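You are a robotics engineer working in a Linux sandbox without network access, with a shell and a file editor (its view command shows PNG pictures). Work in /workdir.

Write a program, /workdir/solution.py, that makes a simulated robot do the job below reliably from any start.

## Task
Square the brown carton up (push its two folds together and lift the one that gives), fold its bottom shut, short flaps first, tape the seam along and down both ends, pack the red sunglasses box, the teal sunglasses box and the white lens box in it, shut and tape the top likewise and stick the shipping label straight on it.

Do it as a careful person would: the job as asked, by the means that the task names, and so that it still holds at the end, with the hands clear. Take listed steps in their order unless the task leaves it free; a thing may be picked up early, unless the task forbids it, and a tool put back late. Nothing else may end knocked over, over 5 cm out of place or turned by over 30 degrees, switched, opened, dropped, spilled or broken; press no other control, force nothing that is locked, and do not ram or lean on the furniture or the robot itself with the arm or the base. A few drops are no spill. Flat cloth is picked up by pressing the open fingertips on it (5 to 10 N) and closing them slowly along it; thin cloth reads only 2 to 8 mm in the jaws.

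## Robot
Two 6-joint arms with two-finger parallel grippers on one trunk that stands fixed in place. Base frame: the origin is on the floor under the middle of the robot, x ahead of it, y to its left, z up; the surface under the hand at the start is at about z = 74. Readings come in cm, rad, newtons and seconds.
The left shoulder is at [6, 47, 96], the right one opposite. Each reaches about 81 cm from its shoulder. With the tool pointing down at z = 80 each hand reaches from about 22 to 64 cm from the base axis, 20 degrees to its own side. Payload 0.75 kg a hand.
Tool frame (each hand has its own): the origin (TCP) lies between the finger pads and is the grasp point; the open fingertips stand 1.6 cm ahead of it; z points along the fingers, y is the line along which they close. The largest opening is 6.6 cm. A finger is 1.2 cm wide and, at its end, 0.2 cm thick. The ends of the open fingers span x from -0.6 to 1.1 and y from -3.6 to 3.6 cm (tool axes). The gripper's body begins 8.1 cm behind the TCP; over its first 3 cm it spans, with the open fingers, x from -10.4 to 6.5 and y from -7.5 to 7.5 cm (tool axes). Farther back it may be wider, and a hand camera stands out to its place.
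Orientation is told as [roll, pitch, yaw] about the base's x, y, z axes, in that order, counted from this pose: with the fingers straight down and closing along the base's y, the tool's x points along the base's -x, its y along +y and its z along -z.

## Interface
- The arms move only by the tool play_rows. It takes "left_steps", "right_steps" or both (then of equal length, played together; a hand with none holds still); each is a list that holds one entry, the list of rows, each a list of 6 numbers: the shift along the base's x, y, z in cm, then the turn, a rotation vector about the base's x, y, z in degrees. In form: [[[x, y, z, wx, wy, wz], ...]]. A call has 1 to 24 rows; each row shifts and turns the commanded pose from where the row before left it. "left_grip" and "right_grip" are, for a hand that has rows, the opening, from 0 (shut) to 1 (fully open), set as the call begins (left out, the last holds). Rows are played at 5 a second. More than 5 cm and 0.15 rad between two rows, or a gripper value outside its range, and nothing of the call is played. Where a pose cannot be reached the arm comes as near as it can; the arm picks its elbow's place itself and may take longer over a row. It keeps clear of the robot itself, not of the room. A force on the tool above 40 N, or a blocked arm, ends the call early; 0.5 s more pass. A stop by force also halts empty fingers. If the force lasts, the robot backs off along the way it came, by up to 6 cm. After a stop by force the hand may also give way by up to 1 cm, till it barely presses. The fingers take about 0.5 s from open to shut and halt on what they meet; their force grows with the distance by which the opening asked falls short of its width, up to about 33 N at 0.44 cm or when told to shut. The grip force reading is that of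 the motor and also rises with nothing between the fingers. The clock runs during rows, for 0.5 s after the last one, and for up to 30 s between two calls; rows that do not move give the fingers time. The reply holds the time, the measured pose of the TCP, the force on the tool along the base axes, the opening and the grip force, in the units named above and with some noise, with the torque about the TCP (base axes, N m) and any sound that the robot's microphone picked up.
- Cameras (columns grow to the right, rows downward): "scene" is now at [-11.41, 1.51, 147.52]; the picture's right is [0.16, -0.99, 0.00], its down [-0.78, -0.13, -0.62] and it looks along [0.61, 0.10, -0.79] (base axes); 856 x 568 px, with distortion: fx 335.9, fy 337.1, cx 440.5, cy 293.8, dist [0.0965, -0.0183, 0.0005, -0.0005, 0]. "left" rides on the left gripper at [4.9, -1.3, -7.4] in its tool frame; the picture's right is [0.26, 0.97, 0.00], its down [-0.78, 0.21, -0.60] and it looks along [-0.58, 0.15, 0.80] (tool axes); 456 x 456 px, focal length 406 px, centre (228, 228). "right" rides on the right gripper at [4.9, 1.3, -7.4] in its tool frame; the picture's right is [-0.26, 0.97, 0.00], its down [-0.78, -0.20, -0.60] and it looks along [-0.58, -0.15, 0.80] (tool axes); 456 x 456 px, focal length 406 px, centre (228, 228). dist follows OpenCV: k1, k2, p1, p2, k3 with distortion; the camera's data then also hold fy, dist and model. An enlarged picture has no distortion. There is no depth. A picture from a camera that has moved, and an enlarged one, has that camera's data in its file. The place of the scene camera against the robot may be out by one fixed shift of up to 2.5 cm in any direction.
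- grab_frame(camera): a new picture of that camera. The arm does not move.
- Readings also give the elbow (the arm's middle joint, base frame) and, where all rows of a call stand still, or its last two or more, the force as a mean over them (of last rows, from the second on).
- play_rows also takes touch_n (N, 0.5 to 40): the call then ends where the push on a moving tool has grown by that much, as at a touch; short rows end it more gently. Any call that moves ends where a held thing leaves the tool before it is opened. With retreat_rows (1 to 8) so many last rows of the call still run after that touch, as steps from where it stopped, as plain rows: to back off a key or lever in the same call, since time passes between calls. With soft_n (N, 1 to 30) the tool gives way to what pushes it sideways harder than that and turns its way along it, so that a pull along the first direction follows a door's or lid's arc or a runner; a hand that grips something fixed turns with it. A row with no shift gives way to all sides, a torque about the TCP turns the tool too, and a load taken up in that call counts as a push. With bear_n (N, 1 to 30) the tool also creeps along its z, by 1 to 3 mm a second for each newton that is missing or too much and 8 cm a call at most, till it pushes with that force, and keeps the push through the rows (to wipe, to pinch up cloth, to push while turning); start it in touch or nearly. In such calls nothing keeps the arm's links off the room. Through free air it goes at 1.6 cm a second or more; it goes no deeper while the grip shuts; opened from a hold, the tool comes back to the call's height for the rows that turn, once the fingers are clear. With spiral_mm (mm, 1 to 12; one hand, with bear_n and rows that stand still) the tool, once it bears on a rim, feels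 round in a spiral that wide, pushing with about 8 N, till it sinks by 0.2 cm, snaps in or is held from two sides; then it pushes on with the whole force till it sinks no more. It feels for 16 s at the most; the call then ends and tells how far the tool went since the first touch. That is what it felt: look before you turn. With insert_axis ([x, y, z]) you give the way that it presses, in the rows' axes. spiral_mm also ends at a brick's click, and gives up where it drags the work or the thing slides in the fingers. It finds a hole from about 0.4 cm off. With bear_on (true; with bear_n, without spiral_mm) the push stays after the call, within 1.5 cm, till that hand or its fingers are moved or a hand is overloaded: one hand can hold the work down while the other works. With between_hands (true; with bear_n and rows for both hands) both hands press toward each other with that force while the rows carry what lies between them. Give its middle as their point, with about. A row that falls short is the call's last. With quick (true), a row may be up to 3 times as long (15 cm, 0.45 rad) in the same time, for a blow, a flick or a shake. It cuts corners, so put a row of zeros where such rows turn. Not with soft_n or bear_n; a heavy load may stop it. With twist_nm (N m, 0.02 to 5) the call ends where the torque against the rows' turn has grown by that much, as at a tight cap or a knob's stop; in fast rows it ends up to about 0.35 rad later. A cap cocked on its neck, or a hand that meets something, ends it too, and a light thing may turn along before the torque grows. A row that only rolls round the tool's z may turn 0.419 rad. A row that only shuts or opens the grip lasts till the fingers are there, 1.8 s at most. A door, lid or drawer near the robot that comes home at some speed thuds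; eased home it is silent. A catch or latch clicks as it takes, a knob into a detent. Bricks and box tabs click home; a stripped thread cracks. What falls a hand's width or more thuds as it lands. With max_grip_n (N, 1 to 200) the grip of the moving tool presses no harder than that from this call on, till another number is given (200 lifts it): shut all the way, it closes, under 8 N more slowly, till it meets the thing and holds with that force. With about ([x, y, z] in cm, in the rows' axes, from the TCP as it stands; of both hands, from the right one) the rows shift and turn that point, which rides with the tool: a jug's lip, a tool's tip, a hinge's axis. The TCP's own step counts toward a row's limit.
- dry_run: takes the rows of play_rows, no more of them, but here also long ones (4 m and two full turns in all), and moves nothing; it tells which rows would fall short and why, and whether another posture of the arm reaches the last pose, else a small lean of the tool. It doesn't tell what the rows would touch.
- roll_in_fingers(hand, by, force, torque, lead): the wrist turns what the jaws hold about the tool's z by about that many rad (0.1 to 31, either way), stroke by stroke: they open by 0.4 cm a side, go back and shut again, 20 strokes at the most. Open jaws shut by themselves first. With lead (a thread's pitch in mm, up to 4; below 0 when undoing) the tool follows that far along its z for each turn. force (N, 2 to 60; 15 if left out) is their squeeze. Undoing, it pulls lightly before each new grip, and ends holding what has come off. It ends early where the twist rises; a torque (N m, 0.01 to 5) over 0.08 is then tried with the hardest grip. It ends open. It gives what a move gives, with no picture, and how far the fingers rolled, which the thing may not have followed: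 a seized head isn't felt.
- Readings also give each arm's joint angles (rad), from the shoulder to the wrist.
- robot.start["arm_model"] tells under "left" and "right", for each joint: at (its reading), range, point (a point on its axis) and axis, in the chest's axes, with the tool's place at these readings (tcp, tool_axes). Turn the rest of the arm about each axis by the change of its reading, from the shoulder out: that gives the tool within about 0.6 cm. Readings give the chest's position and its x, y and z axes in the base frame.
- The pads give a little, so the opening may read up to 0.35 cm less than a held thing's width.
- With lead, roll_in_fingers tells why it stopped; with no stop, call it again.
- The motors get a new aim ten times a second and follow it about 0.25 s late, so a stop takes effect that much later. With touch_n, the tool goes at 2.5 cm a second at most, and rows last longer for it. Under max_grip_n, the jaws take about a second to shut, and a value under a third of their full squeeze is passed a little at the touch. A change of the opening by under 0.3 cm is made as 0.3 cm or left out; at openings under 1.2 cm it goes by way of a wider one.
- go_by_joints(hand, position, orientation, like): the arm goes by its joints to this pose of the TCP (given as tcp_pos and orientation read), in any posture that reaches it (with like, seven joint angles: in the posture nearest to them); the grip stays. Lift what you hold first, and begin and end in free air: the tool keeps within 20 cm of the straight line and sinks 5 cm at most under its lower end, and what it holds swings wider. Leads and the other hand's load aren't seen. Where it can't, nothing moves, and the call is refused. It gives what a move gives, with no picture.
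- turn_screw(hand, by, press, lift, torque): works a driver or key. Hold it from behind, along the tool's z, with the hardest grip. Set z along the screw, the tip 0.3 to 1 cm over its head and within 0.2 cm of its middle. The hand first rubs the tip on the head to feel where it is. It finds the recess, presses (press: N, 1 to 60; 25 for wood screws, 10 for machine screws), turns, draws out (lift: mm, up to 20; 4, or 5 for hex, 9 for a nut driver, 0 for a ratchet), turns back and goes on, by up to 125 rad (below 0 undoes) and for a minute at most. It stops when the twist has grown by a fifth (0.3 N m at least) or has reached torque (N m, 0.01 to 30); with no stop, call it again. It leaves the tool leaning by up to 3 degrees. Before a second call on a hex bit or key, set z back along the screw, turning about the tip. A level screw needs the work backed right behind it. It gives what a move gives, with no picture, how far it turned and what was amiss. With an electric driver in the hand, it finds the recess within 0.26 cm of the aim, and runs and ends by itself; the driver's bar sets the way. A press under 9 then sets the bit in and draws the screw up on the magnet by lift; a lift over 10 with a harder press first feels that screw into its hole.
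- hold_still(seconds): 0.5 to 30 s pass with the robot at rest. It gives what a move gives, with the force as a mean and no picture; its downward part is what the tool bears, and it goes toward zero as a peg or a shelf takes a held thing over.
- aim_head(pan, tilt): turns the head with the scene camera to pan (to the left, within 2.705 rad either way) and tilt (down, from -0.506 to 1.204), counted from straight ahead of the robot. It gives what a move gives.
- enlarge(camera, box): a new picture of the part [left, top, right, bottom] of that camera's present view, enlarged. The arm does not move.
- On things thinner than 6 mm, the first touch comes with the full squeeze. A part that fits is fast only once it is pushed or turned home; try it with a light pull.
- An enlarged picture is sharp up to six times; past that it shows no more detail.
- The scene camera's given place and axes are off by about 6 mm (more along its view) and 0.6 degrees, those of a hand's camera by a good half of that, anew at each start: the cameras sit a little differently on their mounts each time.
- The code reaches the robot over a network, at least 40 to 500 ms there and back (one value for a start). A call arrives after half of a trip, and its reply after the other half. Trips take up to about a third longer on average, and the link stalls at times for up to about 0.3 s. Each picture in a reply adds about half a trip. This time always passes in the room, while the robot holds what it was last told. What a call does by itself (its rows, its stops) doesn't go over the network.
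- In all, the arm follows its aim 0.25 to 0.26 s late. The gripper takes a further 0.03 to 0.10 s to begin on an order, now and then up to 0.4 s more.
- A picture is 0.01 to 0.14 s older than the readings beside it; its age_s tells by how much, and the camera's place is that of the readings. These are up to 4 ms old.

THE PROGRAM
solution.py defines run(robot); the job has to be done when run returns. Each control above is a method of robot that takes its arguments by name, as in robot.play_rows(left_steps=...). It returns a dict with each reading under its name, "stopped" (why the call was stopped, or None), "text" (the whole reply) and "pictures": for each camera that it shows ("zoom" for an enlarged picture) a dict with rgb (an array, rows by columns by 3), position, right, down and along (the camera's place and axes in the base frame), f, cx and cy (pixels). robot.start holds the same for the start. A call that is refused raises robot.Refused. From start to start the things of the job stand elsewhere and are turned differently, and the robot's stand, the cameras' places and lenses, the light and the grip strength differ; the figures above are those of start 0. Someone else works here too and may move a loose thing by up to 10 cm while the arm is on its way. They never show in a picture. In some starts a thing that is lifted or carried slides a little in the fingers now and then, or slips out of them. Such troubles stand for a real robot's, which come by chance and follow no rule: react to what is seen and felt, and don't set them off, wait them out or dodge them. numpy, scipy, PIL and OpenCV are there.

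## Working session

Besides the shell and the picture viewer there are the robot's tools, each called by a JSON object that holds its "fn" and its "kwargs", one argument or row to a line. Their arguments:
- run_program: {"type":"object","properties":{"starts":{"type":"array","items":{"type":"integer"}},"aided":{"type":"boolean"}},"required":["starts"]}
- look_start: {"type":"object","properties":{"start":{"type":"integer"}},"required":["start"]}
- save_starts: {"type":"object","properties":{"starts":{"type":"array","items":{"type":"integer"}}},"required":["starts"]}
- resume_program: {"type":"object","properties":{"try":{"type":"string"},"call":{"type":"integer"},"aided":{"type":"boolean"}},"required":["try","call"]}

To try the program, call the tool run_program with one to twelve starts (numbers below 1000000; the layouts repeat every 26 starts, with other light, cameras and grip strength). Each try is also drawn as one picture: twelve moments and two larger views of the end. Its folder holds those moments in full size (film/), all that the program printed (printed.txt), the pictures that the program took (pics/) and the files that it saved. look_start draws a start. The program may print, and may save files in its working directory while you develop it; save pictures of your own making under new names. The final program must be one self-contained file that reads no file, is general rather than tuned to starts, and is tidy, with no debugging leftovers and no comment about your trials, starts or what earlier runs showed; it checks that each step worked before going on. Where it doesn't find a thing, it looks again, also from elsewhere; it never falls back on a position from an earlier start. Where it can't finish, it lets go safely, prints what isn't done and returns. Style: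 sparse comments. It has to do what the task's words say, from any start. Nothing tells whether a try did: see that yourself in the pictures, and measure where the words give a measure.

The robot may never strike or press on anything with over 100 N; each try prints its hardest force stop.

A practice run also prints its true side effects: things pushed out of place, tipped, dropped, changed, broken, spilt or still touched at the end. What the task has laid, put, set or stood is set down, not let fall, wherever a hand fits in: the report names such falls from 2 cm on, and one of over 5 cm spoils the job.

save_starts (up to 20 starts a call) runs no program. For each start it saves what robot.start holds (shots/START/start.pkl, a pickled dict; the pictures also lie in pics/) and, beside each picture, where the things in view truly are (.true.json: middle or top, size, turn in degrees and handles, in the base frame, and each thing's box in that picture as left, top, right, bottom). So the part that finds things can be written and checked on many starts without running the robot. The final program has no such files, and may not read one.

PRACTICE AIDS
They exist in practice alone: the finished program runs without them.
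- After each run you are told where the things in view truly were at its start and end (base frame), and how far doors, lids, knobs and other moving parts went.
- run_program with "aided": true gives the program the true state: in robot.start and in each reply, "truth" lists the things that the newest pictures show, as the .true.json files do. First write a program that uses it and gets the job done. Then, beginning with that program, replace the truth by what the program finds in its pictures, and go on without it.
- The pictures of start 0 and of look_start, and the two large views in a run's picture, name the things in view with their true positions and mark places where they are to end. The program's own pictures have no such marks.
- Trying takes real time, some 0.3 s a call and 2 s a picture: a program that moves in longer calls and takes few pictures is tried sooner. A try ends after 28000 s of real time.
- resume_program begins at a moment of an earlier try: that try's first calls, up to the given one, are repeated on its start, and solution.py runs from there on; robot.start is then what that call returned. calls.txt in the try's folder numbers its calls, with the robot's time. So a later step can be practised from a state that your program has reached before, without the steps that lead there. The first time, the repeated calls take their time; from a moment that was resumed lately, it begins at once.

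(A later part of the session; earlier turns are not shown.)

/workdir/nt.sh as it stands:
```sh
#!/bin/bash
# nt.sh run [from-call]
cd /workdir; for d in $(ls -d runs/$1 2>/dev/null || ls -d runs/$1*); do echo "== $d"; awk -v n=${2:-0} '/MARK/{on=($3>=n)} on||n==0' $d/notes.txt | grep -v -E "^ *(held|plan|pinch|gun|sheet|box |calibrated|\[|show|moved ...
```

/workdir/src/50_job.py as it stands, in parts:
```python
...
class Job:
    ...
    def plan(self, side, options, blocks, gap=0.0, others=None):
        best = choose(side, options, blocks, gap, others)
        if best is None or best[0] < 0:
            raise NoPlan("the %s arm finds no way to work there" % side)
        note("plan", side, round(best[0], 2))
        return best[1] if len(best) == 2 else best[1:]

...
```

{"fn": "run_program", "kwargs": {
  "starts": [72,73,74,75,76,77,78,79,80,81,82,83]
}}

```text
start 72: the program ran to its end; ended at 2157 s after 1104 calls; force stops 0; side effects: none; picture: runs/110_start72/film.png
truly, at the start (base frame, cm): brown carton middle [44.0, -11.6, 74.2], turned -74.0 degrees; red sunglasses box middle [47.1, 9.5, 76.1], turned -2.0 degrees; brown carton inside top [39.8, -12.8, 82.8], turned -74.0 degrees; teal sunglasses box middle [46.3, 25.6, 76.1], turned 49.0 degrees; white lens box middle [33.0, 27.0, 76.0], turned 5.0 degrees; shipping label middle [60.1, 25.3, 81.5], turned -72.0 degrees; brown carton left bottom flap middle [34.4, -10.7, 74.9], turned to 0.0 degrees (shut 90.0, open 0.0); brown carton front bottom flap middle [35.0, -14.2, 74.2], turned to 0.0 degrees (shut 90.0, open 0.0); brown carton left wall middle [43.0, -8.2, 74.9], turned to 2.0 degrees (shut 90.0, open 0.0); brown carton back bottom flap middle [39.8,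 -30.5, 75.2], turned to 0.0 degrees (shut 90.0, open 0.0); brown carton left top flap middle [51.7, -5.7, 74.9], turned to 0.0 degrees (shut 90.0, open 0.0); brown carton back wall middle [48.8, -27.9, 75.2], turned to 178.0 degrees (shut 90.0, open 0.0); brown carton front top flap middle [53.0, -8.9, 74.2], turned to 0.0 degrees (shut 90.0, open 0.0); label feeder middle [62.6, 26.1, 77.7], turned -72.0 degrees; brown carton back top flap middle [57.8, -25.2, 75.2], turned to 0.0 degrees (shut 90.0, open 0.0)
truly, at the end (base frame, cm): brown carton middle [43.6, -8.3, 79.2], turned -37.0 degrees; shipping label middle [36.4, -18.0, 84.5], turned -127.0 degrees; red tape gun middle [46.8, -55.2, 76.9], turned 21.0 degrees; brown carton back top flap middle [35.9, -18.8, 84.3], turned to 90.2 degrees (shut 90.0, open 0.0); brown carton back wall middle [33.3, -22.2, 79.2], turned to 90.5 degrees (shut 90.0, open 0.0); brown carton right top flap middle [44.7, -20.0, 83.9], turned to 89.9 degrees (shut 90.0, open 0.0)
truly, parts that move: brown carton left bottom flap turns from 90 (shut) to 0 (open) degrees: 0 at the start, -14.3 to 127.4 on the way, 89.7 at the end; brown carton front bottom flap turns from 90 (shut) to 0 (open) degrees: 0 at the start, 0 to 90.3 on the way, 90 at the end; brown carton left wall turns from 90 (shut) to 0 (open) degrees: 2 at the start, 2 to 132.1 on the way, 89.5 at the end; brown carton back bottom flap turns from 90 (shut) to 0 (open) degrees: 0 at the start, -12.2 to 90.3 on the way, 90 at the end; brown carton left top flap turns from 90 (shut) to 0 (open) degrees: 0 at the start, -2.2 to 124.6 on the way, 89.9 at the end; brown carton back wall turns from 90 (shut) to 0 (open) degrees: 178 at the start, 47.9 to 178 on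 the way, 90.5 at the end; brown carton front top flap turns from 90 (shut) to 0 (open) degrees: 0 at the start, -5.1 to 90.3 on the way, 90.2 at the end; brown carton back top flap turns from 90 (shut) to 0 (open) degrees: 0 at the start, -2.6 to 90.3 on the way, 90.2 at the end
prepare: the red box isn't where it was
UNDONE [] cpu 101

start 73: the program ran to its end; ended at 1745 s after 825 calls; force stops 0; side effects: none; picture: runs/110_start73/film.png
truly, at the start (base frame, cm): brown carton middle [49.2, -23.3, 74.2], turned -92.0 degrees; red sunglasses box middle [47.3, -5.1, 76.1], turned -3.0 degrees; brown carton inside top [44.8, -23.2, 82.8], turned -92.0 degrees; teal sunglasses box middle [48.7, 14.2, 76.1], turned -151.0 degrees; white lens box middle [54.6, 2.9, 76.0], turned -1.0 degrees; shipping label middle [62.5, 13.4, 81.5], turned -88.0 degrees; brown carton front bottom flap middle [39.9, -23.1, 74.2], turned to 0.0 degrees (shut 90.0, open 0.0); brown carton left bottom flap middle [40.3, -19.6, 74.9], turned to 0.0 degrees (shut 90.0, open 0.0); brown carton back bottom flap middle [39.4, -40.0, 75.2], turned to 0.0 degrees (shut 90.0, open 0.0); brown carton left wall middle [49.3, -19.8, 74.9], turned to 2.0 degrees (shut 90.0, open 0.0); brown carton back wall middle [48.8, -40.3, 75.2], turned to 178.0 degrees (shut 90.0, open 0.0); brown carton front top flap middle [58.6, -23.6, 74.2], turned to 0.0 degrees (shut 90.0, open 0.0); brown carton left top flap middle [58.3, -20.0, 74.9], turned to 0.0 degrees (shut 90.0, open 0.0); brown carton back top flap middle [58.2, -40.5, 75.2], turned to 0.0 degrees (shut 90.0, open 0.0); label feeder middle [65.1, 13.6, 77.7], turned -88.0 degrees; carton leaflet middle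 [77.7, -18.4, 87.3], turned -99.0 degrees
truly, at the end (base frame, cm): brown carton middle [45.8, -12.1, 91.5], turned -46.0 degrees; red sunglasses box middle [47.0, 22.7, 76.1], turned 5.0 degrees; teal sunglasses box middle [41.1, 31.5, 76.1], turned -176.0 degrees; white lens box middle [55.9, 32.0, 76.0], turned -86.0 degrees; shipping label middle [62.5, 13.4, 81.5], turned -88.0 degrees; brown carton front top flap middle [39.0, -18.6, 91.4], turned to 1.4 degrees (shut 90.0, open 0.0); brown carton right top flap middle [48.0, -27.3, 82.9], turned to 0.9 degrees (shut 90.0, open 0.0)
truly, parts that move: brown carton front bottom flap turns from 90 (shut) to 0 (open) degrees: 0 at the start, -0.1 to 90.3 on the way, 90 at the end; brown carton left bottom flap turns from 90 (shut) to 0 (open) degrees: 0 at the start, -14.1 to 127.3 on the way, 89.9 at the end; brown carton back bottom flap turns from 90 (shut) to 0 (open) degrees: 0 at the start, -19.5 to 90.3 on the way, 90.2 at the end; brown carton left wall turns from 90 (shut) to 0 (open) degrees: 2 at the start, 2 to 132.7 on the way, 87.7 at the end; brown carton back wall turns from 90 (shut) to 0 (open) degrees: 178 at the start, 47.3 to 178 on the way, 92.3 at the end; brown carton front top flap turns from 90 (shut) to 0 (open) degrees: 0 at the start, -4 to 2.3 on the way, 1.4 at the end; brown carton left top flap turns from 90 (shut) to 0 (open) degrees: 0 at the start, -1.3 to 2.4 on the way, 1.5 at the end; brown carton back top flap turns from 90 (shut) to 0 (open) degrees: 0 at the start, -1 to 5.6 on the way, 1.2 at the end
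prepare: the red box isn't where it was
turn_over: the right arm finds no way to work there
turn_over: the right arm finds no way to work there
turn_over: the right arm finds no way to work there
turn_over: the right arm finds no way to work there
turn_over: the right arm finds no way to work there
turn_over: the right arm finds no way to work there
turn_over: the right arm finds no way to work there
UNDONE ['turn the carton over (the right arm finds no way to work there)', 'pack the boxes', 'fold the top shut', 'tape the top', 'put the tape gun back', 'stick the label on'] cpu 113

start 74: the program ran to its end; ended at 2551 s after 1230 calls; force stops 0; side effects: none; picture: runs/110_start74/film.png
truly, at the start (base frame, cm): brown carton middle [32.7, -15.1, 74.2], turned -69.0 degrees; red sunglasses box middle [36.8, 10.7, 76.1], turned -18.0 degrees; brown carton inside top [28.6, -16.7, 82.8], turned -69.0 degrees; teal sunglasses box middle [42.0, 25.7, 76.1], turned 149.0 degrees; white lens box middle [54.1, -0.4, 76.0], turned -12.0 degrees; shipping label middle [57.0, 18.9, 81.5], turned -71.0 degrees; brown carton left wall middle [31.5, -11.8, 74.9], turned to 2.0 degrees (shut 90.0, open 0.0); brown carton left top flap middle [39.9, -8.6, 74.9], turned to 0.0 degrees (shut 90.0, open 0.0); brown carton front top flap middle [41.5, -11.8, 74.2], turned to 0.0 degrees (shut 90.0, open 0.0); brown carton left bottom flap middle [23.1, -15.0, 74.9], turned to 0.0 degrees (shut 90.0, open 0.0); brown carton front bottom flap middle [24.0, -18.4, 74.2], turned to 0.0 degrees (shut 90.0, open 0.0); brown carton back wall middle [38.8, -31.0, 75.2], turned to 178.0 degrees (shut 90.0, open 0.0); brown carton back top flap middle [47.5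, -27.7, 75.2], turned to 0.0 degrees (shut 90.0, open 0.0); brown carton back bottom flap middle [30.0, -34.3, 75.2], turned to 0.0 degrees (shut 90.0, open 0.0); label feeder middle [59.4, 19.7, 77.7], turned -71.0 degrees
truly, at the end (base frame, cm): brown carton middle [43.1, -8.7, 79.2], turned -35.0 degrees; shipping label middle [36.0, -19.1, 84.5], turned -125.0 degrees; red tape gun middle [43.7, -58.3, 76.9], turned 2.0 degrees; brown carton back top flap middle [35.7, -19.4, 84.3], turned to 90.1 degrees (shut 90.0, open 0.0); brown carton back wall middle [33.3, -23.0, 79.2], turned to 90.3 degrees (shut 90.0, open 0.0); brown carton right top flap middle [44.7, -20.3, 83.9], turned to 89.9 degrees (shut 90.0, open 0.0)
truly, parts that move: brown carton left wall turns from 90 (shut) to 0 (open) degrees: 2 at the start, 2 to 131.1 on the way, 89.7 at the end; brown carton left top flap turns from 90 (shut) to 0 (open) degrees: 0 at the start, -3.2 to 124.6 on the way, 89.9 at the end; brown carton front top flap turns from 90 (shut) to 0 (open) degrees: 0 at the start, -4.2 to 90.3 on the way, 90.2 at the end; brown carton left bottom flap turns from 90 (shut) to 0 (open) degrees: 0 at the start, -12 to 126.4 on the way, 89.7 at the end; brown carton front bottom flap turns from 90 (shut) to 0 (open) degrees: 0 at the start, -1.6 to 90.3 on the way, 90 at the end; brown carton back wall turns from 90 (shut) to 0 (open) degrees: 178 at the start, 48.9 to 178 on the way, 90.3 at the end; brown carton back top flap turns from 90 (shut) to 0 (open) degrees: 0 at the start, -3.2 to 90.3 on the way, 90.1 at the end; brown carton back bottom flap turns from 90 (shut) to 0 (open) degrees: 0 at the start, -26.4 to 90.3 on the way, 90 at the end
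UNDONE [] cpu 107

start 75: the program ran to its end; ended at 2522 s after 1229 calls; force stops 0; side effects: none; picture: runs/110_start75/film.png
truly, at the start (base frame, cm): brown carton middle [39.9, -15.5, 74.2], turned -62.0 degrees; red sunglasses box middle [37.3, 9.1, 76.1], turned 1.0 degrees; brown carton inside top [36.0, -17.6, 82.8], turned -62.0 degrees; teal sunglasses box middle [37.7, 20.9, 76.1], turned -173.0 degrees; white lens box middle [55.9, 12.9, 76.0], turned -172.0 degrees; shipping label middle [68.7, 14.3, 81.5], turned -121.0 degrees; brown carton left bottom flap middle [30.3, -16.6, 74.9], turned to 0.0 degrees (shut 90.0, open 0.0); brown carton front bottom flap middle [31.6, -19.9, 74.2], turned to 0.0 degrees (shut 90.0, open 0.0); brown carton left wall middle [38.3, -12.4, 74.9], turned to 2.0 degrees (shut 90.0, open 0.0); brown carton left top flap middle [46.3, -8.2, 74.9], turned to 0.0 degrees (shut 90.0, open 0.0); brown carton front top flap middle [48.2, -11.2, 74.2], turned to 0.0 degrees (shut 90.0, open 0.0); label feeder middle [70.9, 12.9, 77.7], turned -121.0 degrees; brown carton back bottom flap middle [39.5, -34.9, 75.2], turned to 0.0 degrees (shut 90.0, open 0.0); brown carton back wall middle [47.8, -30.6, 75.2], turned to 178.0 degrees (shut 90.0, open 0.0)
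truly, at the end (base frame, cm): brown carton middle [45.1, -12.4, 79.2], turned -32.0 degrees; shipping label middle [38.7, -23.8, 84.5], turned -120.0 degrees; brown carton back top flap middle [38.2, -23.5, 84.3], turned to 90.2 degrees (shut 90.0, open 0.0); brown carton back wall middle [35.9, -27.2, 79.2], turned to 90.3 degrees (shut 90.0, open 0.0); brown carton right top flap middle [47.2, -24.0, 83.9], turned to 89.9 degrees (shut 90.0, open 0.0); brown carton left top flap middle [33.8, -15.6, 83.9], turned to 89.9 degrees (shut 90.0, open 0.0)
truly, parts that move: brown carton left bottom flap turns from 90 (shut) to 0 (open) degrees: 0 at the start, -14.6 to 126.6 on the way, 89.7 at the end; brown carton front bottom flap turns from 90 (shut) to 0 (open) degrees: 0 at the start, -2 to 90.3 on the way, 90 at the end; brown carton left wall turns from 90 (shut) to 0 (open) degrees: 2 at the start, 2 to 127.3 on the way, 89.7 at the end; brown carton left top flap turns from 90 (shut) to 0 (open) degrees: 0 at the start, -1.9 to 124.6 on the way, 89.9 at the end; brown carton front top flap turns from 90 (shut) to 0 (open) degrees: 0 at the start, -5.5 to 90.3 on the way, 90.1 at the end; brown carton back bottom flap turns from 90 (shut) to 0 (open) degrees: 0 at the start, -13.1 to 90.3 on the way, 90 at the end; brown carton back wall turns from 90 (shut) to 0 (open) degrees: 178 at the start, 52.7 to 178 on the way, 90.3 at the end; brown carton back top flap turns from 90 (shut) to 0 (open) degrees: 0 at the start, -3.1 to 90.3 on the way, 90.2 at the end
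prepare: stopped in row 4 (left hand): the held thing left the tool; the commanded pose is now the measured one
UNDONE [] cpu 112

start 76: the program ran to its end; ended at 3180 s after 1518 calls; force stops 0; side effects: none; picture: runs/110_start76/film.png
truly, at the start (base frame, cm): brown carton middle [35.9, -17.1, 74.2], turned -94.0 degrees; red sunglasses box middle [33.4, 4.5, 76.1], turned -2.0 degrees; brown carton inside top [31.5, -16.8, 82.8], turned -94.0 degrees; teal sunglasses box middle [36.7, 11.7, 76.1], turned 179.0 degrees; white lens box middle [57.2, -6.6, 76.0], turned -115.0 degrees; shipping label middle [55.9, 14.0, 81.5], turned -90.0 degrees; brown carton left wall middle [36.1, -13.5, 74.9], turned to 2.0 degrees (shut 90.0, open 0.0); brown carton left bottom flap middle [27.2, -13.0, 74.9], turned to 0.0 degrees (shut 90.0, open 0.0); label feeder middle [58.5, 14.0, 77.7], turned -90.0 degrees; brown carton left top flap middle [45.1, -14.1, 74.9], turned to 0.0 degrees (shut 90.0, open 0.0); brown carton front bottom flap middle [26.6, -16.4, 74.2], turned to 0.0 degrees (shut 90.0, open 0.0); brown carton front top flap middle [45.3, -17.7, 74.2], turned to 0.0 degrees (shut 90.0, open 0.0); brown carton back wall middle [34.8, -34.0, 75.2], turned to 178.0 degrees (shut 90.0, open 0.0); brown carton back bottom flap middle [25.5, -33.4, 75.2], turned to 0.0 degrees (shut 90.0, open 0.0); brown carton back top flap middle [44.2, -34.6, 75.2], turned to 0.0 degrees (shut 90.0, open 0.0)
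truly, at the end (base frame, cm): brown carton middle [45.9, -7.4, 79.2], turned -34.0 degrees; shipping label middle [38.7, -18.2, 84.5], turned -123.0 degrees; red tape gun middle [42.9, -57.2, 76.9], turned 8.0 degrees; brown carton back wall middle [36.1, -21.8, 79.2], turned to 90.1 degrees (shut 90.0, open 0.0); brown carton back top flap middle [38.5, -18.2, 84.3], turned to 90.1 degrees (shut 90.0, open 0.0)
truly, parts that move: brown carton left wall turns from 90 (shut) to 0 (open) degrees: 2 at the start, 2 to 128.4 on the way, 89.9 at the end; brown carton left bottom flap turns from 90 (shut) to 0 (open) degrees: 0 at the start, -12.4 to 125.5 on the way, 89.7 at the end; brown carton left top flap turns from 90 (shut) to 0 (open) degrees: 0 at the start, -3.2 to 124.6 on the way, 89.9 at the end; brown carton front bottom flap turns from 90 (shut) to 0 (open) degrees: 0 at the start, -9.5 to 90.3 on the way, 90 at the end; brown carton front top flap turns from 90 (shut) to 0 (open) degrees: 0 at the start, -4.6 to 90.3 on the way, 90.2 at the end; brown carton back wall turns from 90 (shut) to 0 (open) degrees: 178 at the start, 51.6 to 178 on the way, 90.1 at the end; brown carton back bottom flap turns from 90 (shut) to 0 (open) degrees: 0 at the start, -31.2 to 90.3 on the way, 90 at the end; brown carton back top flap turns from 90 (shut) to 0 (open) degrees: 0 at the start, -1.8 to 90.3 on the way, 90.1 at the end
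prepare: stopped in row 5 (left hand): the held thing left the tool; the commanded pose is now the measured one
tape: stopped in row 9 (right hand): the arm was blocked; the commanded pose is now the measured one
fill: the red box isn't where it was
tape: stopped in row 6 (right hand): the held thing left the tool; the commanded pose is now the measured one
UNDONE [] cpu 143

start 77: the program ran to its end; ended at 843 s after 479 calls; force stops 0; side effects: none; picture: runs/110_start77/film.png
truly, at the start (base frame, cm): brown carton middle [42.0, -9.6, 74.2], turned -71.0 degrees; red sunglasses box middle [37.5, 14.4, 76.1], turned -4.0 degrees; brown carton inside top [37.7, -11.0, 82.8], turned -71.0 degrees; teal sunglasses box middle [43.6, 32.4, 76.1], turned -134.0 degrees; white lens box middle [58.4, 13.3, 76.0], turned 109.0 degrees; shipping label middle [63.4, 28.1, 81.5], turned -77.0 degrees; brown carton left bottom flap middle [32.3, -9.1, 74.9], turned to 0.0 degrees (shut 90.0, open 0.0); brown carton front bottom flap middle [33.1, -12.6, 74.2], turned to 0.0 degrees (shut 90.0, open 0.0); brown carton left wall middle [40.8, -6.2, 74.9], turned to 2.0 degrees (shut 90.0, open 0.0); brown carton left top flap middle [49.4, -3.4, 74.9], turned to 0.0 degrees (shut 90.0, open 0.0); brown carton front top flap middle [50.9, -6.6, 74.2], turned to 0.0 degrees (shut 90.0, open 0.0); brown carton back bottom flap middle [38.5, -28.7, 75.2], turned to 0.0 degrees (shut 90.0, open 0.0); brown carton back wall middle [47.4, -25.7, 75.2], turned to 178.0 degrees (shut 90.0, open 0.0); brown carton back top flap middle [56.3, -22.6, 75.2], turned to 0.0 degrees (shut 90.0, open 0.0); label feeder middle [66.0, 28.7, 77.7], turned -77.0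 degrees
truly, at the end (base frame, cm): brown carton middle [44.4, -2.3, 74.2], turned -78.0 degrees; red sunglasses box middle [30.2, 39.5, 76.1], turned 0.0 degrees; brown carton inside top [40.1, -3.2, 82.8], turned -78.0 degrees; teal sunglasses box middle [50.0, 39.6, 76.7], turned 176.0 degrees; white lens box middle [59.8, 12.3, 76.0], turned 109.0 degrees; shipping label middle [63.4, 28.1, 81.5], turned -77.0 degrees; red tape gun middle [47.4, -47.6, 76.9], turned 10.0 degrees; brown carton right bottom flap middle [39.8, -24.2, 74.5], turned to -0.0 degrees (shut 90.0, open 0.0)
truly, parts that move: brown carton left bottom flap turns from 90 (shut) to 0 (open) degrees: 0 at the start, 0 to 0 on the way, 0 at the end; brown carton front bottom flap turns from 90 (shut) to 0 (open) degrees: 0 at the start, 0 to 0 on the way, 0 at the end; brown carton left wall turns from 90 (shut) to 0 (open) degrees: 2 at the start, 2 to 2.1 on the way, 2 at the end; brown carton left top flap turns from 90 (shut) to 0 (open) degrees: 0 at the start, 0 to 0 on the way, 0 at the end; brown carton front top flap turns from 90 (shut) to 0 (open) degrees: 0 at the start, 0 to 0 on the way, 0 at the end; brown carton back bottom flap turns from 90 (shut) to 0 (open) degrees: 0 at the start, 0 to 0 on the way, 0 at the end; brown carton back wall turns from 90 (shut) to 0 (open) degrees: 178 at the start, 178 to 178 on the way, 178 at the end; brown carton back top flap turns from 90 (shut) to 0 (open) degrees: 0 at the start, 0 to 0 on the way, 0 at the end
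prepare: the teal box isn't where it was
prepare: the white box isn't where it was
prepare: the teal box isn't where it was
stand: no table beside the carton
stand: no table beside the carton
stand: no table beside the carton
stand: no table beside the carton
stand: no table beside the carton
stand: no table beside the carton
stand: no table beside the carton
UNDONE ['square the carton up (no table beside the carton)', 'fold the bottom shut', 'tape the bottom', 'put the tape gun back', 'turn the carton over', 'pack the boxes', 'fold the top shut', 'tape the top', 'stick the label on'] cpu 60

start 78: the program ran to its end; ended at 1576 s after 790 calls; force stops 0; side effects: none; picture: runs/110_start78/film.png
truly, at the start (base frame, cm): brown carton middle [41.3, -1.8, 74.2], turned -74.0 degrees; red sunglasses box middle [32.8, 24.5, 76.1], turned -107.0 degrees; brown carton inside top [37.0, -3.0, 82.8], turned -74.0 degrees; teal sunglasses box middle [43.3, 33.3, 76.1], turned 93.0 degrees; white lens box middle [50.0, 18.2, 76.0], turned 160.0 degrees; shipping label middle [62.6, 30.6, 81.5], turned -75.0 degrees; brown carton left bottom flap middle [31.7, -0.9, 74.9], turned to 0.0 degrees (shut 90.0, open 0.0); brown carton front bottom flap middle [32.3, -4.4, 74.2], turned to 0.0 degrees (shut 90.0, open 0.0); label feeder middle [65.1, 31.3, 77.7], turned -75.0 degrees; brown carton left wall middle [40.3, 1.6, 74.9], turned to 2.0 degrees (shut 90.0, open 0.0); brown carton back bottom flap middle [37.0, -20.7, 75.2], turned to 0.0 degrees (shut 90.0, open 0.0); brown carton left top flap middle [48.9, 4.1, 74.9], turned to 0.0 degrees (shut 90.0, open 0.0); brown carton front top flap middle [50.3, 0.8, 74.2], turned to 0.0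 degrees (shut 90.0, open 0.0); brown carton back wall middle [46.0, -18.1, 75.2], turned to 178.0 degrees (shut 90.0, open 0.0); brown carton back top flap middle [55.0, -15.5, 75.2], turned to 0.0 degrees (shut 90.0, open 0.0)
truly, at the end (base frame, cm): brown carton middle [31.5, -23.2, 87.6], turned -46.0 degrees; red sunglasses box middle [55.1, 46.5, 76.1], turned 180.0 degrees; brown carton inside top [37.7, -17.2, 92.1], turned -46.0 degrees; teal sunglasses box middle [34.5, 46.5, 76.1], turned 180.0 degrees; white lens box middle [30.5, 37.7, 76.0], turned 180.0 degrees; shipping label middle [62.6, 30.6, 81.5], turned -75.0 degrees; brown carton front bottom flap middle [34.6, -20.2, 92.7], turned to 90.2 degrees (shut 90.0, open 0.0); brown carton right bottom flap middle [43.2, -22.8, 92.3], turned to 90.0 degrees (shut 90.0, open 0.0); brown carton right wall middle [46.3, -25.9, 87.6], turned to 89.8 degrees (shut 90.0, open 0.0); red tape gun middle [46.2, -37.1, 76.9], turned 1.0 degrees; brown carton front top flap middle [31.6, -23.2, 78.3], turned to 0.9 degrees (shut 90.0, open 0.0); brown carton back bottom flap middle [40.9, -14.1, 92.7], turned to 90.3 degrees (shut 90.0, open 0.0); brown carton left bottom flap middle [32.2, -11.6, 92.3], turned to 90.0 degrees (shut 90.0, open 0.0)
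truly, parts that move: brown carton left bottom flap turns from 90 (shut) to 0 (open) degrees: 0 at the start, -14 to 126.8 on the way, 90 at the end; brown carton front bottom flap turns from 90 (shut) to 0 (open) degrees: 0 at the start, -1.5 to 90.3 on the way, 90.2 at the end; brown carton left wall turns from 90 (shut) to 0 (open) degrees: 2 at the start, 2 to 131.9 on the way, 89.8 at the end; brown carton back bottom flap turns from 90 (shut) to 0 (open) degrees: 0 at the start, -16.9 to 90.3 on the way, 90.3 at the end; brown carton left top flap turns from 90 (shut) to 0 (open) degrees: 0 at the start, -1.3 to 0 on the way, -1.1 at the end; brown carton front top flap turns from 90 (shut) to 0 (open) degrees: 0 at the start, -3.4 to 2.6 on the way, 0.9 at the end; brown carton back wall turns from 90 (shut) to 0 (open) degrees: 178 at the start, 48.1 to 178 on the way, 90.2 at the end; brown carton back top flap turns from 90 (shut) to 0 (open) degrees: 0 at the start, -1.4 to 6 on the way, 0.1 at the end
tape: the tape gun isn't where it was
tape: the tape gun isn't where it was
tape: the tape gun isn't where it was
tape: the tape gun isn't where it was
tape: the tape gun isn't where it was
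tape: the tape gun isn't where it was
tape: the tape gun isn't where it was
UNDONE ["tape the bottom (the tape gun isn't where it was)", 'put the tape gun back', 'turn the carton over', 'pack the boxes', 'fold the top shut', 'tape the top', 'stick the label on'] cpu 150

start 79: the program ran to its end; ended at 2448 s after 1212 calls; force stops 0; side effects: none; picture: runs/110_start79/film.png
truly, at the start (base frame, cm): red sunglasses box middle [41.1, 8.3, 76.1], turned 13.0 degrees; brown carton inside top [30.4, -13.4, 82.8], turned -76.0 degrees; teal sunglasses box middle [43.6, 19.9, 76.1], turned 9.0 degrees; white lens box middle [59.5, 5.6, 76.0], turned -164.0 degrees; shipping label middle [58.3, 22.5, 81.5], turned -93.0 degrees; brown carton left wall middle [33.9, -8.9, 74.9], turned to 2.0 degrees (shut 90.0, open 0.0); brown carton left bottom flap middle [25.1, -11.1, 74.9], turned to 0.0 degrees (shut 90.0, open 0.0); brown carton front bottom flap middle [25.6, -14.6, 74.2], turned to 0.0 degrees (shut 90.0, open 0.0); label feeder middle [60.9, 22.3, 77.7], turned -93.0 degrees; brown carton left top flap middle [42.6, -6.7, 74.9], turned to 0.0 degrees (shut 90.0, open 0.0); brown carton back wall middle [39.0, -28.8, 75.2], turned to 178.0 degrees (shut 90.0, open 0.0); brown carton back bottom flap middle [29.9, -31.1, 75.2], turned to 0.0 degrees (shut 90.0, open 0.0); brown carton front top flap middle [43.8, -10.0, 74.2], turned to 0.0 degrees (shut 90.0, open 0.0); brown carton back top flap middle [48.0, -26.4, 75.2], turned to 0.0 degrees (shut 90.0, open 0.0)
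truly, at the end (base frame, cm): brown carton middle [44.1, -8.0, 79.2], turned -33.0 degrees; shipping label middle [35.6, -18.5, 84.5], turned -120.0 degrees; red tape gun middle [46.3, -53.2, 76.9], turned 11.0 degrees; brown carton back wall middle [34.8, -22.6, 79.2], turned to 90.2 degrees (shut 90.0, open 0.0); brown carton back top flap middle [37.2, -19.0, 84.3], turned to 89.7 degrees (shut 90.0, open 0.0); brown carton right top flap middle [46.1, -19.5, 83.9], turned to 89.9 degrees (shut 90.0, open 0.0)
truly, parts that move: brown carton left wall turns from 90 (shut) to 0 (open) degrees: 2 at the start, 2 to 131.9 on the way, 89.8 at the end; brown carton left bottom flap turns from 90 (shut) to 0 (open) degrees: 0 at the start, -15.5 to 126.9 on the way, 89.7 at the end; brown carton front bottom flap turns from 90 (shut) to 0 (open) degrees: 0 at the start, 0 to 90.3 on the way, 90 at the end; brown carton left top flap turns from 90 (shut) to 0 (open) degrees: 0 at the start, -4.1 to 124.6 on the way, 89.9 at the end; brown carton back wall turns from 90 (shut) to 0 (open) degrees: 178 at the start, 48.1 to 178 on the way, 90.2 at the end; brown carton back bottom flap turns from 90 (shut) to 0 (open) degrees: 0 at the start, -12.8 to 90.3 on the way, 90 at the end; brown carton front top flap turns from 90 (shut) to 0 (open) degrees: 0 at the start, -6.2 to 90.3 on the way, 90.2 at the end; brown carton back top flap turns from 90 (shut) to 0 (open) degrees: 0 at the start, -1.3 to 90.3 on the way, 89.7 at the end
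UNDONE [] cpu 110

start 80: the program ran to its end; ended at 2264 s after 1165 calls; force stops 0; side effects: none; picture: runs/110_start80/film.png
truly, at the start (base frame, cm): red sunglasses box middle [45.2, 10.1, 76.1], turned 15.0 degrees; brown carton inside top [47.2, -18.4, 82.8], turned -101.0 degrees; teal sunglasses box middle [38.7, 22.9, 76.1], turned 147.0 degrees; white lens box middle [49.7, -1.1, 76.0], turned 169.0 degrees; shipping label middle [64.7, 10.0, 81.5], turned -74.0 degrees; brown carton front bottom flap middle [42.4, -17.5, 74.2], turned to 0.0 degrees (shut 90.0, open 0.0); brown carton left bottom flap middle [43.4, -14.1, 74.9], turned to 0.0 degrees (shut 90.0, open 0.0); brown carton back bottom flap middle [39.2, -34.2, 75.2], turned to 0.0 degrees (shut 90.0, open 0.0); brown carton right bottom flap middle [38.9, -37.7, 74.5], turned to -0.0 degrees (shut 90.0, open 0.0); brown carton left wall middle [52.2, -15.8, 74.9], turned to 2.0 degrees (shut 90.0, open 0.0); brown carton back wall middle [48.4, -35.9, 75.2], turned to 178.0 degrees (shut 90.0, open 0.0); brown carton left top flap middle [61.1, -17.5, 74.9], turned to 0.0 degrees (shut 90.0, open 0.0); brown carton front top flap middle [60.8, -21.0, 74.2], turned to 0.0 degrees (shut 90.0, open 0.0); brown carton back top flap middle [57.6, -37.7, 75.2], turned to 0.0 degrees (shut 90.0, open 0.0); label feeder middle [67.2, 10.7, 77.7], turned -74.0 degrees; red tape gun middle [47.7, -55.5, 76.9], turned 5.0 degrees
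truly, at the end (base frame, cm): brown carton middle [42.8, -9.5, 79.2], turned -36.0 degrees; shipping label middle [35.2, -20.0, 84.5], turned -124.0 degrees; red tape gun middle [48.0, -54.6, 76.9], turned 8.0 degrees; brown carton back top flap middle [35.0, -20.0, 84.3], turned to 90.1 degrees (shut 90.0, open 0.0); brown carton back wall middle [32.5, -23.5, 79.2], turned to 89.3 degrees (shut 90.0, open 0.0); brown carton right top flap middle [44.1, -21.0, 83.9], turned to 89.9 degrees (shut 90.0, open 0.0)
truly, parts that move: brown carton front bottom flap turns from 90 (shut) to 0 (open) degrees: 0 at the start, -0.1 to 90.3 on the way, 90 at the end; brown carton left bottom flap turns from 90 (shut) to 0 (open) degrees: 0 at the start, -14.8 to 127.1 on the way, 89.7 at the end; brown carton back bottom flap turns from 90 (shut) to 0 (open) degrees: 0 at the start, -8.3 to 90.3 on the way, 90 at the end; brown carton right bottom flap turns from 90 (shut) to 0 (open) degrees: -0 at the start, -7.3 to 132.5 on the way, 89.7 at the end; brown carton left wall turns from 90 (shut) to 0 (open) degrees: 2 at the start, 2 to 133.2 on the way, 90.7 at the end; brown carton back wall turns from 90 (shut) to 0 (open) degrees: 178 at the start, 46.8 to 178 on the way, 89.3 at the end; brown carton left top flap turns from 90 (shut) to 0 (open) degrees: 0 at the start, -3.7 to 124.6 on the way, 89.9 at the end; brown carton front top flap turns from 90 (shut) to 0 (open) degrees: 0 at the start, -5.8 to 90.3 on the way, 90.2 at the end
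prepare: the red box isn't where it was
UNDONE [] cpu 110

start 81: the program ran to its end; ended at 2223 s after 1129 calls; force stops 0; side effects: none; picture: runs/110_start81/film.png
truly, at the start (base frame, cm): brown carton middle [36.1, -19.7, 74.2], turned -96.0 degrees; red sunglasses box middle [41.6, 1.4, 76.1], turned -11.0 degrees; brown carton inside top [31.7, -19.2, 82.8], turned -96.0 degrees; teal sunglasses box middle [32.8, 22.2, 76.1], turned 84.0 degrees; white lens box middle [60.5, -5.2, 76.0], turned 81.0 degrees; shipping label middle [50.1, 18.3, 81.5], turned -101.0 degrees; brown carton left wall middle [36.5, -16.2, 74.9], turned to 2.0 degrees (shut 90.0, open 0.0); brown carton left top flap middle [45.4, -17.2, 74.9], turned to 0.0 degrees (shut 90.0, open 0.0); brown carton front top flap middle [45.4, -20.7, 74.2], turned to 0.0 degrees (shut 90.0, open 0.0); brown carton back wall middle [34.2, -36.6, 75.2], turned to 178.0 degrees (shut 90.0, open 0.0); brown carton back top flap middle [43.6, -37.6, 75.2], turned to 0.0 degrees (shut 90.0, open 0.0); brown carton left bottom flap middle [27.6, -15.2, 74.9], turned to 0.0 degrees (shut 90.0, open 0.0); brown carton front bottom flap middle [26.8, -18.6, 74.2], turned to 0.0 degrees (shut 90.0, open 0.0); brown carton back bottom flap middle [24.9, -35.5, 75.2], turned to 0.0 degrees (shut 90.0, open 0.0); label feeder middle [52.7, 17.8, 77.7], turned -101.0 degrees; carton leaflet middle [76.3, -23.7, 87.3], turned -88.0 degrees
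truly, at the end (base frame, cm): brown carton middle [44.5, -8.1, 79.2], turned -36.0 degrees; shipping label middle [36.9, -17.9, 84.5], turned -126.0 degrees; red tape gun middle [47.8, -54.7, 76.9], turned -1.0 degrees; brown carton back top flap middle [36.9, -18.8, 84.3], turned to 90.0 degrees (shut 90.0, open 0.0); brown carton back wall middle [34.4, -22.3, 79.2], turned to 90.5 degrees (shut 90.0, open 0.0); brown carton right top flap middle [45.8, -19.8, 83.9], turned to 89.9 degrees (shut 90.0, open 0.0)
truly, parts that move: brown carton left wall turns from 90 (shut) to 0 (open) degrees: 2 at the start, 2 to 128.7 on the way, 89.5 at the end; brown carton left top flap turns from 90 (shut) to 0 (open) degrees: 0 at the start, -3.6 to 124.6 on the way, 89.9 at the end; brown carton front top flap turns from 90 (shut) to 0 (open) degrees: 0 at the start, -5 to 90.3 on the way, 90.2 at the end; brown carton back wall turns from 90 (shut) to 0 (open) degrees: 178 at the start, 51.3 to 178 on the way, 90.5 at the end; brown carton back top flap turns from 90 (shut) to 0 (open) degrees: 0 at the start, -1.4 to 90.3 on the way, 90 at the end; brown carton left bottom flap turns from 90 (shut) to 0 (open) degrees: 0 at the start, -14.3 to 134.3 on the way, 89.7 at the end; brown carton front bottom flap turns from 90 (shut) to 0 (open) degrees: 0 at the start, -6.1 to 90.3 on the way, 90 at the end; brown carton back bottom flap turns from 90 (shut) to 0 (open) degrees: 0 at the start, -28.1 to 90.3 on the way, 90 at the end
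UNDONE [] cpu 110

start 82: the program ran to its end; ended at 1330 s after 584 calls; force stops 0; side effects: none; picture: runs/110_start82/film.png
truly, at the start (base frame, cm): red sunglasses box middle [37.1, 0.4, 76.1], turned -27.0 degrees; brown carton inside top [36.0, -23.1, 82.8], turned -90.0 degrees; teal sunglasses box middle [41.9, 16.7, 76.1], turned -28.0 degrees; white lens box middle [53.2, -1.4, 76.0], turned 95.0 degrees; shipping label middle [57.3, 12.8, 81.5], turned -73.0 degrees; brown carton left wall middle [40.5, -19.7, 74.9], turned to 2.0 degrees (shut 90.0, open 0.0); brown carton left bottom flap middle [31.5, -19.6, 74.9], turned to 0.0 degrees (shut 90.0, open 0.0); brown carton front bottom flap middle [31.1, -23.1, 74.2], turned to 0.0 degrees (shut 90.0, open 0.0); brown carton left top flap middle [49.5, -19.7, 74.9], turned to 0.0 degrees (shut 90.0, open 0.0); brown carton front top flap middle [49.9, -23.2, 74.2], turned to 0.0 degrees (shut 90.0, open 0.0); brown carton back wall middle [40.4, -40.2, 75.2], turned to 178.0 degrees (shut 90.0, open 0.0); brown carton back bottom flap middle [31.0, -40.1, 75.2], turned to 0.0 degrees (shut 90.0, open 0.0); brown carton back top flap middle [49.8, -40.2, 75.2], turned to 0.0 degrees (shut 90.0, open 0.0); label feeder middle [59.8, 13.5, 77.7], turned -73.0 degrees; carton leaflet middle [75.2, -19.5, 87.3], turned -91.0 degrees
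truly, at the end (base frame, cm): brown carton middle [33.0, -23.5, 87.6], turned -35.0 degrees; red sunglasses box middle [52.2, 26.0, 76.1], turned -1.0 degrees; brown carton inside top [38.1, -16.4, 92.1], turned -35.0 degrees; teal sunglasses box middle [31.9, 26.4, 76.1], turned -1.0 degrees; white lens box middle [27.1, 16.4, 76.0], turned 73.0 degrees; shipping label middle [57.3, 12.8, 81.5], turned -73.0 degrees; brown carton front bottom flap middle [35.0, -20.8, 95.5], turned to 50.6 degrees (shut 90.0, open 0.0); brown carton right bottom flap middle [44.5, -21.0, 92.5], turned to 87.5 degrees (shut 90.0, open 0.0); brown carton right wall middle [48.0, -23.5, 87.6], turned to 89.9 degrees (shut 90.0, open 0.0); brown carton front top flap middle [33.1, -23.4, 78.3], turned to 1.1 degrees (shut 90.0, open 0.0); red tape gun middle [61.3, -46.4, 78.9], turned 168.0 degrees; brown carton left bottom flap middle [31.7, -11.9, 92.5], turned to 87.4 degrees (shut 90.0, open 0.0); brown carton back bottom flap middle [41.2, -12.1, 95.4], turned to 52.1 degrees (shut 90.0, open 0.0)
truly, parts that move: brown carton left wall turns from 90 (shut) to 0 (open) degrees: 2 at the start, 2 to 126.2 on the way, 89.9 at the end; brown carton left bottom flap turns from 90 (shut) to 0 (open) degrees: 0 at the start, -15.4 to 126.3 on the way, 87.4 at the end; brown carton front bottom flap turns from 90 (shut) to 0 (open) degrees: 0 at the start, -4.9 to 90.3 on the way, 50.6 at the end; brown carton left top flap turns from 90 (shut) to 0 (open) degrees: 0 at the start, -0.7 to 0 on the way, -0.7 at the end; brown carton front top flap turns from 90 (shut) to 0 (open) degrees: 0 at the start, -4.7 to 3.1 on the way, 1.1 at the end; brown carton back wall turns from 90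 (shut) to 0 (open) degrees: 178 at the start, 53.8 to 178 on the way, 90.1 at the end; brown carton back bottom flap turns from 90 (shut) to 0 (open) degrees: 0 at the start, -15.7 to 90.3 on the way, 52.1 at the end; brown carton back top flap turns from 90 (shut) to 0 (open) degrees: 0 at the start, -1.1 to 6.4 on the way, 0.9 at the end
tape: stopped in row 14 (right hand): the held thing left the tool; the commanded pose is now the measured one
tape: the right arm finds no way to work there
tape: the right arm finds no way to work there
tape: the right arm finds no way to work there
tape: the right arm finds no way to work there
tape: the right arm finds no way to work there
tape: the right arm finds no way to work there
UNDONE ['tape the bottom (the right arm finds no way to work there)', 'put the tape gun back', 'turn the carton over', 'pack the boxes', 'fold the top shut', 'tape the top', 'stick the label on'] cpu 97

start 83: the program ran to its end; ended at 2342 s after 1119 calls; force stops 0; side effects: none; picture: runs/110_start83/film.png
truly, at the start (base frame, cm): brown carton middle [49.9, -6.0, 74.2], turned -90.0 degrees; red sunglasses box middle [38.6, 12.4, 76.1], turned -156.0 degrees; brown carton inside top [45.4, -6.0, 82.8], turned -90.0 degrees; teal sunglasses box middle [40.8, 28.2, 76.1], turned 39.0 degrees; white lens box middle [66.0, 11.1, 76.0], turned -141.0 degrees; shipping label middle [65.9, 24.0, 81.5], turned -90.0 degrees; brown carton back bottom flap middle [40.5, -23.0, 75.2], turned to 0.0 degrees (shut 90.0, open 0.0); brown carton front bottom flap middle [40.5, -6.0, 74.2], turned to 0.0 degrees (shut 90.0, open 0.0); brown carton left bottom flap middle [40.9, -2.5, 74.9], turned to 0.0 degrees (shut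 90.0, open 0.0); brown carton back wall middle [49.9, -23.0, 75.2], turned to 178.0 degrees (shut 90.0, open 0.0); brown carton left wall middle [49.9, -2.5, 74.9], turned to 2.0 degrees (shut 90.0, open 0.0); brown carton back top flap middle [59.3, -23.0, 75.2], turned to 0.0 degrees (shut 90.0, open 0.0); brown carton front top flap middle [59.3, -6.0, 74.2], turned to 0.0 degrees (shut 90.0, open 0.0); brown carton left top flap middle [58.9, -2.5, 74.9], turned to 0.0 degrees (shut 90.0, open 0.0); red tape gun middle [52.3, -47.1, 76.9], turned 10.0 degrees; label feeder middle [68.5, 24.0, 77.7], turned -90.0 degrees
truly, at the end (base frame, cm): brown carton middle [45.4, -9.8, 79.2], turned -40.0 degrees; shipping label middle [37.8, -18.7, 84.5], turned -130.0 degrees; brown carton back top flap middle [37.0, -19.9, 84.3], turned to 90.2 degrees (shut 90.0, open 0.0); brown carton back wall middle [34.3, -23.2, 79.2], turned to 90.5 degrees (shut 90.0, open 0.0); red tape gun middle [52.3, -45.9, 76.9], turned 20.0 degrees; brown carton right top flap middle [45.8, -21.6, 83.9], turned to 89.9 degrees (shut 90.0, open 0.0)
truly, parts that move: brown carton back bottom flap turns from 90 (shut) to 0 (open) degrees: 0 at the start, -8.1 to 90.3 on the way, 90 at the end; brown carton front bottom flap turns from 90 (shut) to 0 (open) degrees: 0 at the start, -1.5 to 90.3 on the way, 90 at the end; brown carton left bottom flap turns from 90 (shut) to 0 (open) degrees: 0 at the start, -13.3 to 127 on the way, 89.7 at the end; brown carton back wall turns from 90 (shut) to 0 (open) degrees: 178 at the start, 51.5 to 178 on the way, 90.5 at the end; brown carton left wall turns from 90 (shut) to 0 (open) degrees: 2 at the start, 2 to 128.5 on the way, 89.5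 at the end; brown carton back top flap turns from 90 (shut) to 0 (open) degrees: 0 at the start, -1.2 to 90.3 on the way, 90.2 at the end; brown carton front top flap turns from 90 (shut) to 0 (open) degrees: 0 at the start, -4.9 to 90.3 on the way, 90.2 at the end; brown carton left top flap turns from 90 (shut) to 0 (open) degrees: 0 at the start, -2.4 to 124.6 on the way, 89.9 at the end
UNDONE [] cpu 103
```

```bash
cd /workdir
W=150 ./nt.sh 110_start77 | cut -c1-170 | head -90
```

```text
== runs/110_start77
@85 LOOK 88 lies [40.9 -10.4 -71 2 0 0 0 0] | truth None None {}
 table left [49.82 20.17 77.07]
 table right [40.93 -58.14 73.2]
@110 LOOK 113 lies [41.3 -10.4 -70.9 2 0 0 0 0] | truth None None {}
 park teal left [30.25 39 76.1] 0 (array([33 , -1.49, 79.46]), -59.99999999999999)
 TROUBLE 131 the teal box isn't where it was
@136 LOOK 139 lies [41.3 -10.4 -71.3 2 0 0 0 0] | truth None None {}
 park red left [30.25 39 76.1] 0 (array([33 , -1.49, 79.46]), -59.99999999999999)
 gap red 5.33
@165 LOOK 168 lies [41.2 -10.2 -70.6 2 0 0 0 0] | truth None None {}
 park white left [25.75 28.5 76] 180 (array([33 , -1.49, 79.46]), -59.99999999999999)
 TROUBLE 183 the white box isn't where it was
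@188 LOOK 191 lies [41.3 -10.2 -70.6 2 0 0 0 0] | truth None None {}
 pair 1.83
@212 LOOK 217 lies [42.7 -4.7 -75.9 2 0 0 0 0] | truth None None {}
 park teal left [49.75 39 76.1] 0 (array([33 , -1.49, 79.46]), -59.99999999999999)
 TROUBLE 235 the teal box isn't where it was
@240 LOOK 243 lies [42.5 -5.2 -77.3 2 0 0 0 0] | truth None None {}
 park teal left [49.75 39 76.1] 0 (array([33 , -1.49, 79.46]), -59.99999999999999)
 gap teal 4.28
@270 LOOK 273 lies [42.5 -5 -76.9 2.1 0 0 0 0] | truth None None {}
 pair 2.0
@294 LOOK 299 lies [44.1 -3.1 -78.8 2.3 0 0 0 0] | truth None None {}
@307 LOOK 310 lies [43.6 -3.5 -79 2 0 0 0 0] | truth None None {}
 TROUBLE 322 no table beside the carton
@331 LOOK 334 lies [43.8 -3.2 -77.7 2.1 0 0 0 0] | truth None None {}
 TROUBLE 346 no table beside the carton
@355 LOOK 358 lies [43.6 -3.1 -78.9 5.8 0 0 0 0] | truth None None {}
 TROUBLE 370 no table beside the carton
@379 LOOK 382 lies [43.4 -3.4 -78.7 2.5 0 0 0 0] | truth None None {}
 TROUBLE 394 no table beside the carton
@403 LOOK 406 lies [43.8 -3.2 -78.2 2.5 0 0 0 0] | truth None None {}
 TROUBLE 418 no table beside the carton
@427 LOOK 430 lies [43.6 -3.2 -79 5.8 0 0 0 0] | truth None None {}
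 TROUBLE 442 no table beside the carton
@451 LOOK 454 lies [43.7 -3.2 -77.6 2 0 0 0 0] | truth None None {}
 TROUBLE 466 no table beside the carton
```

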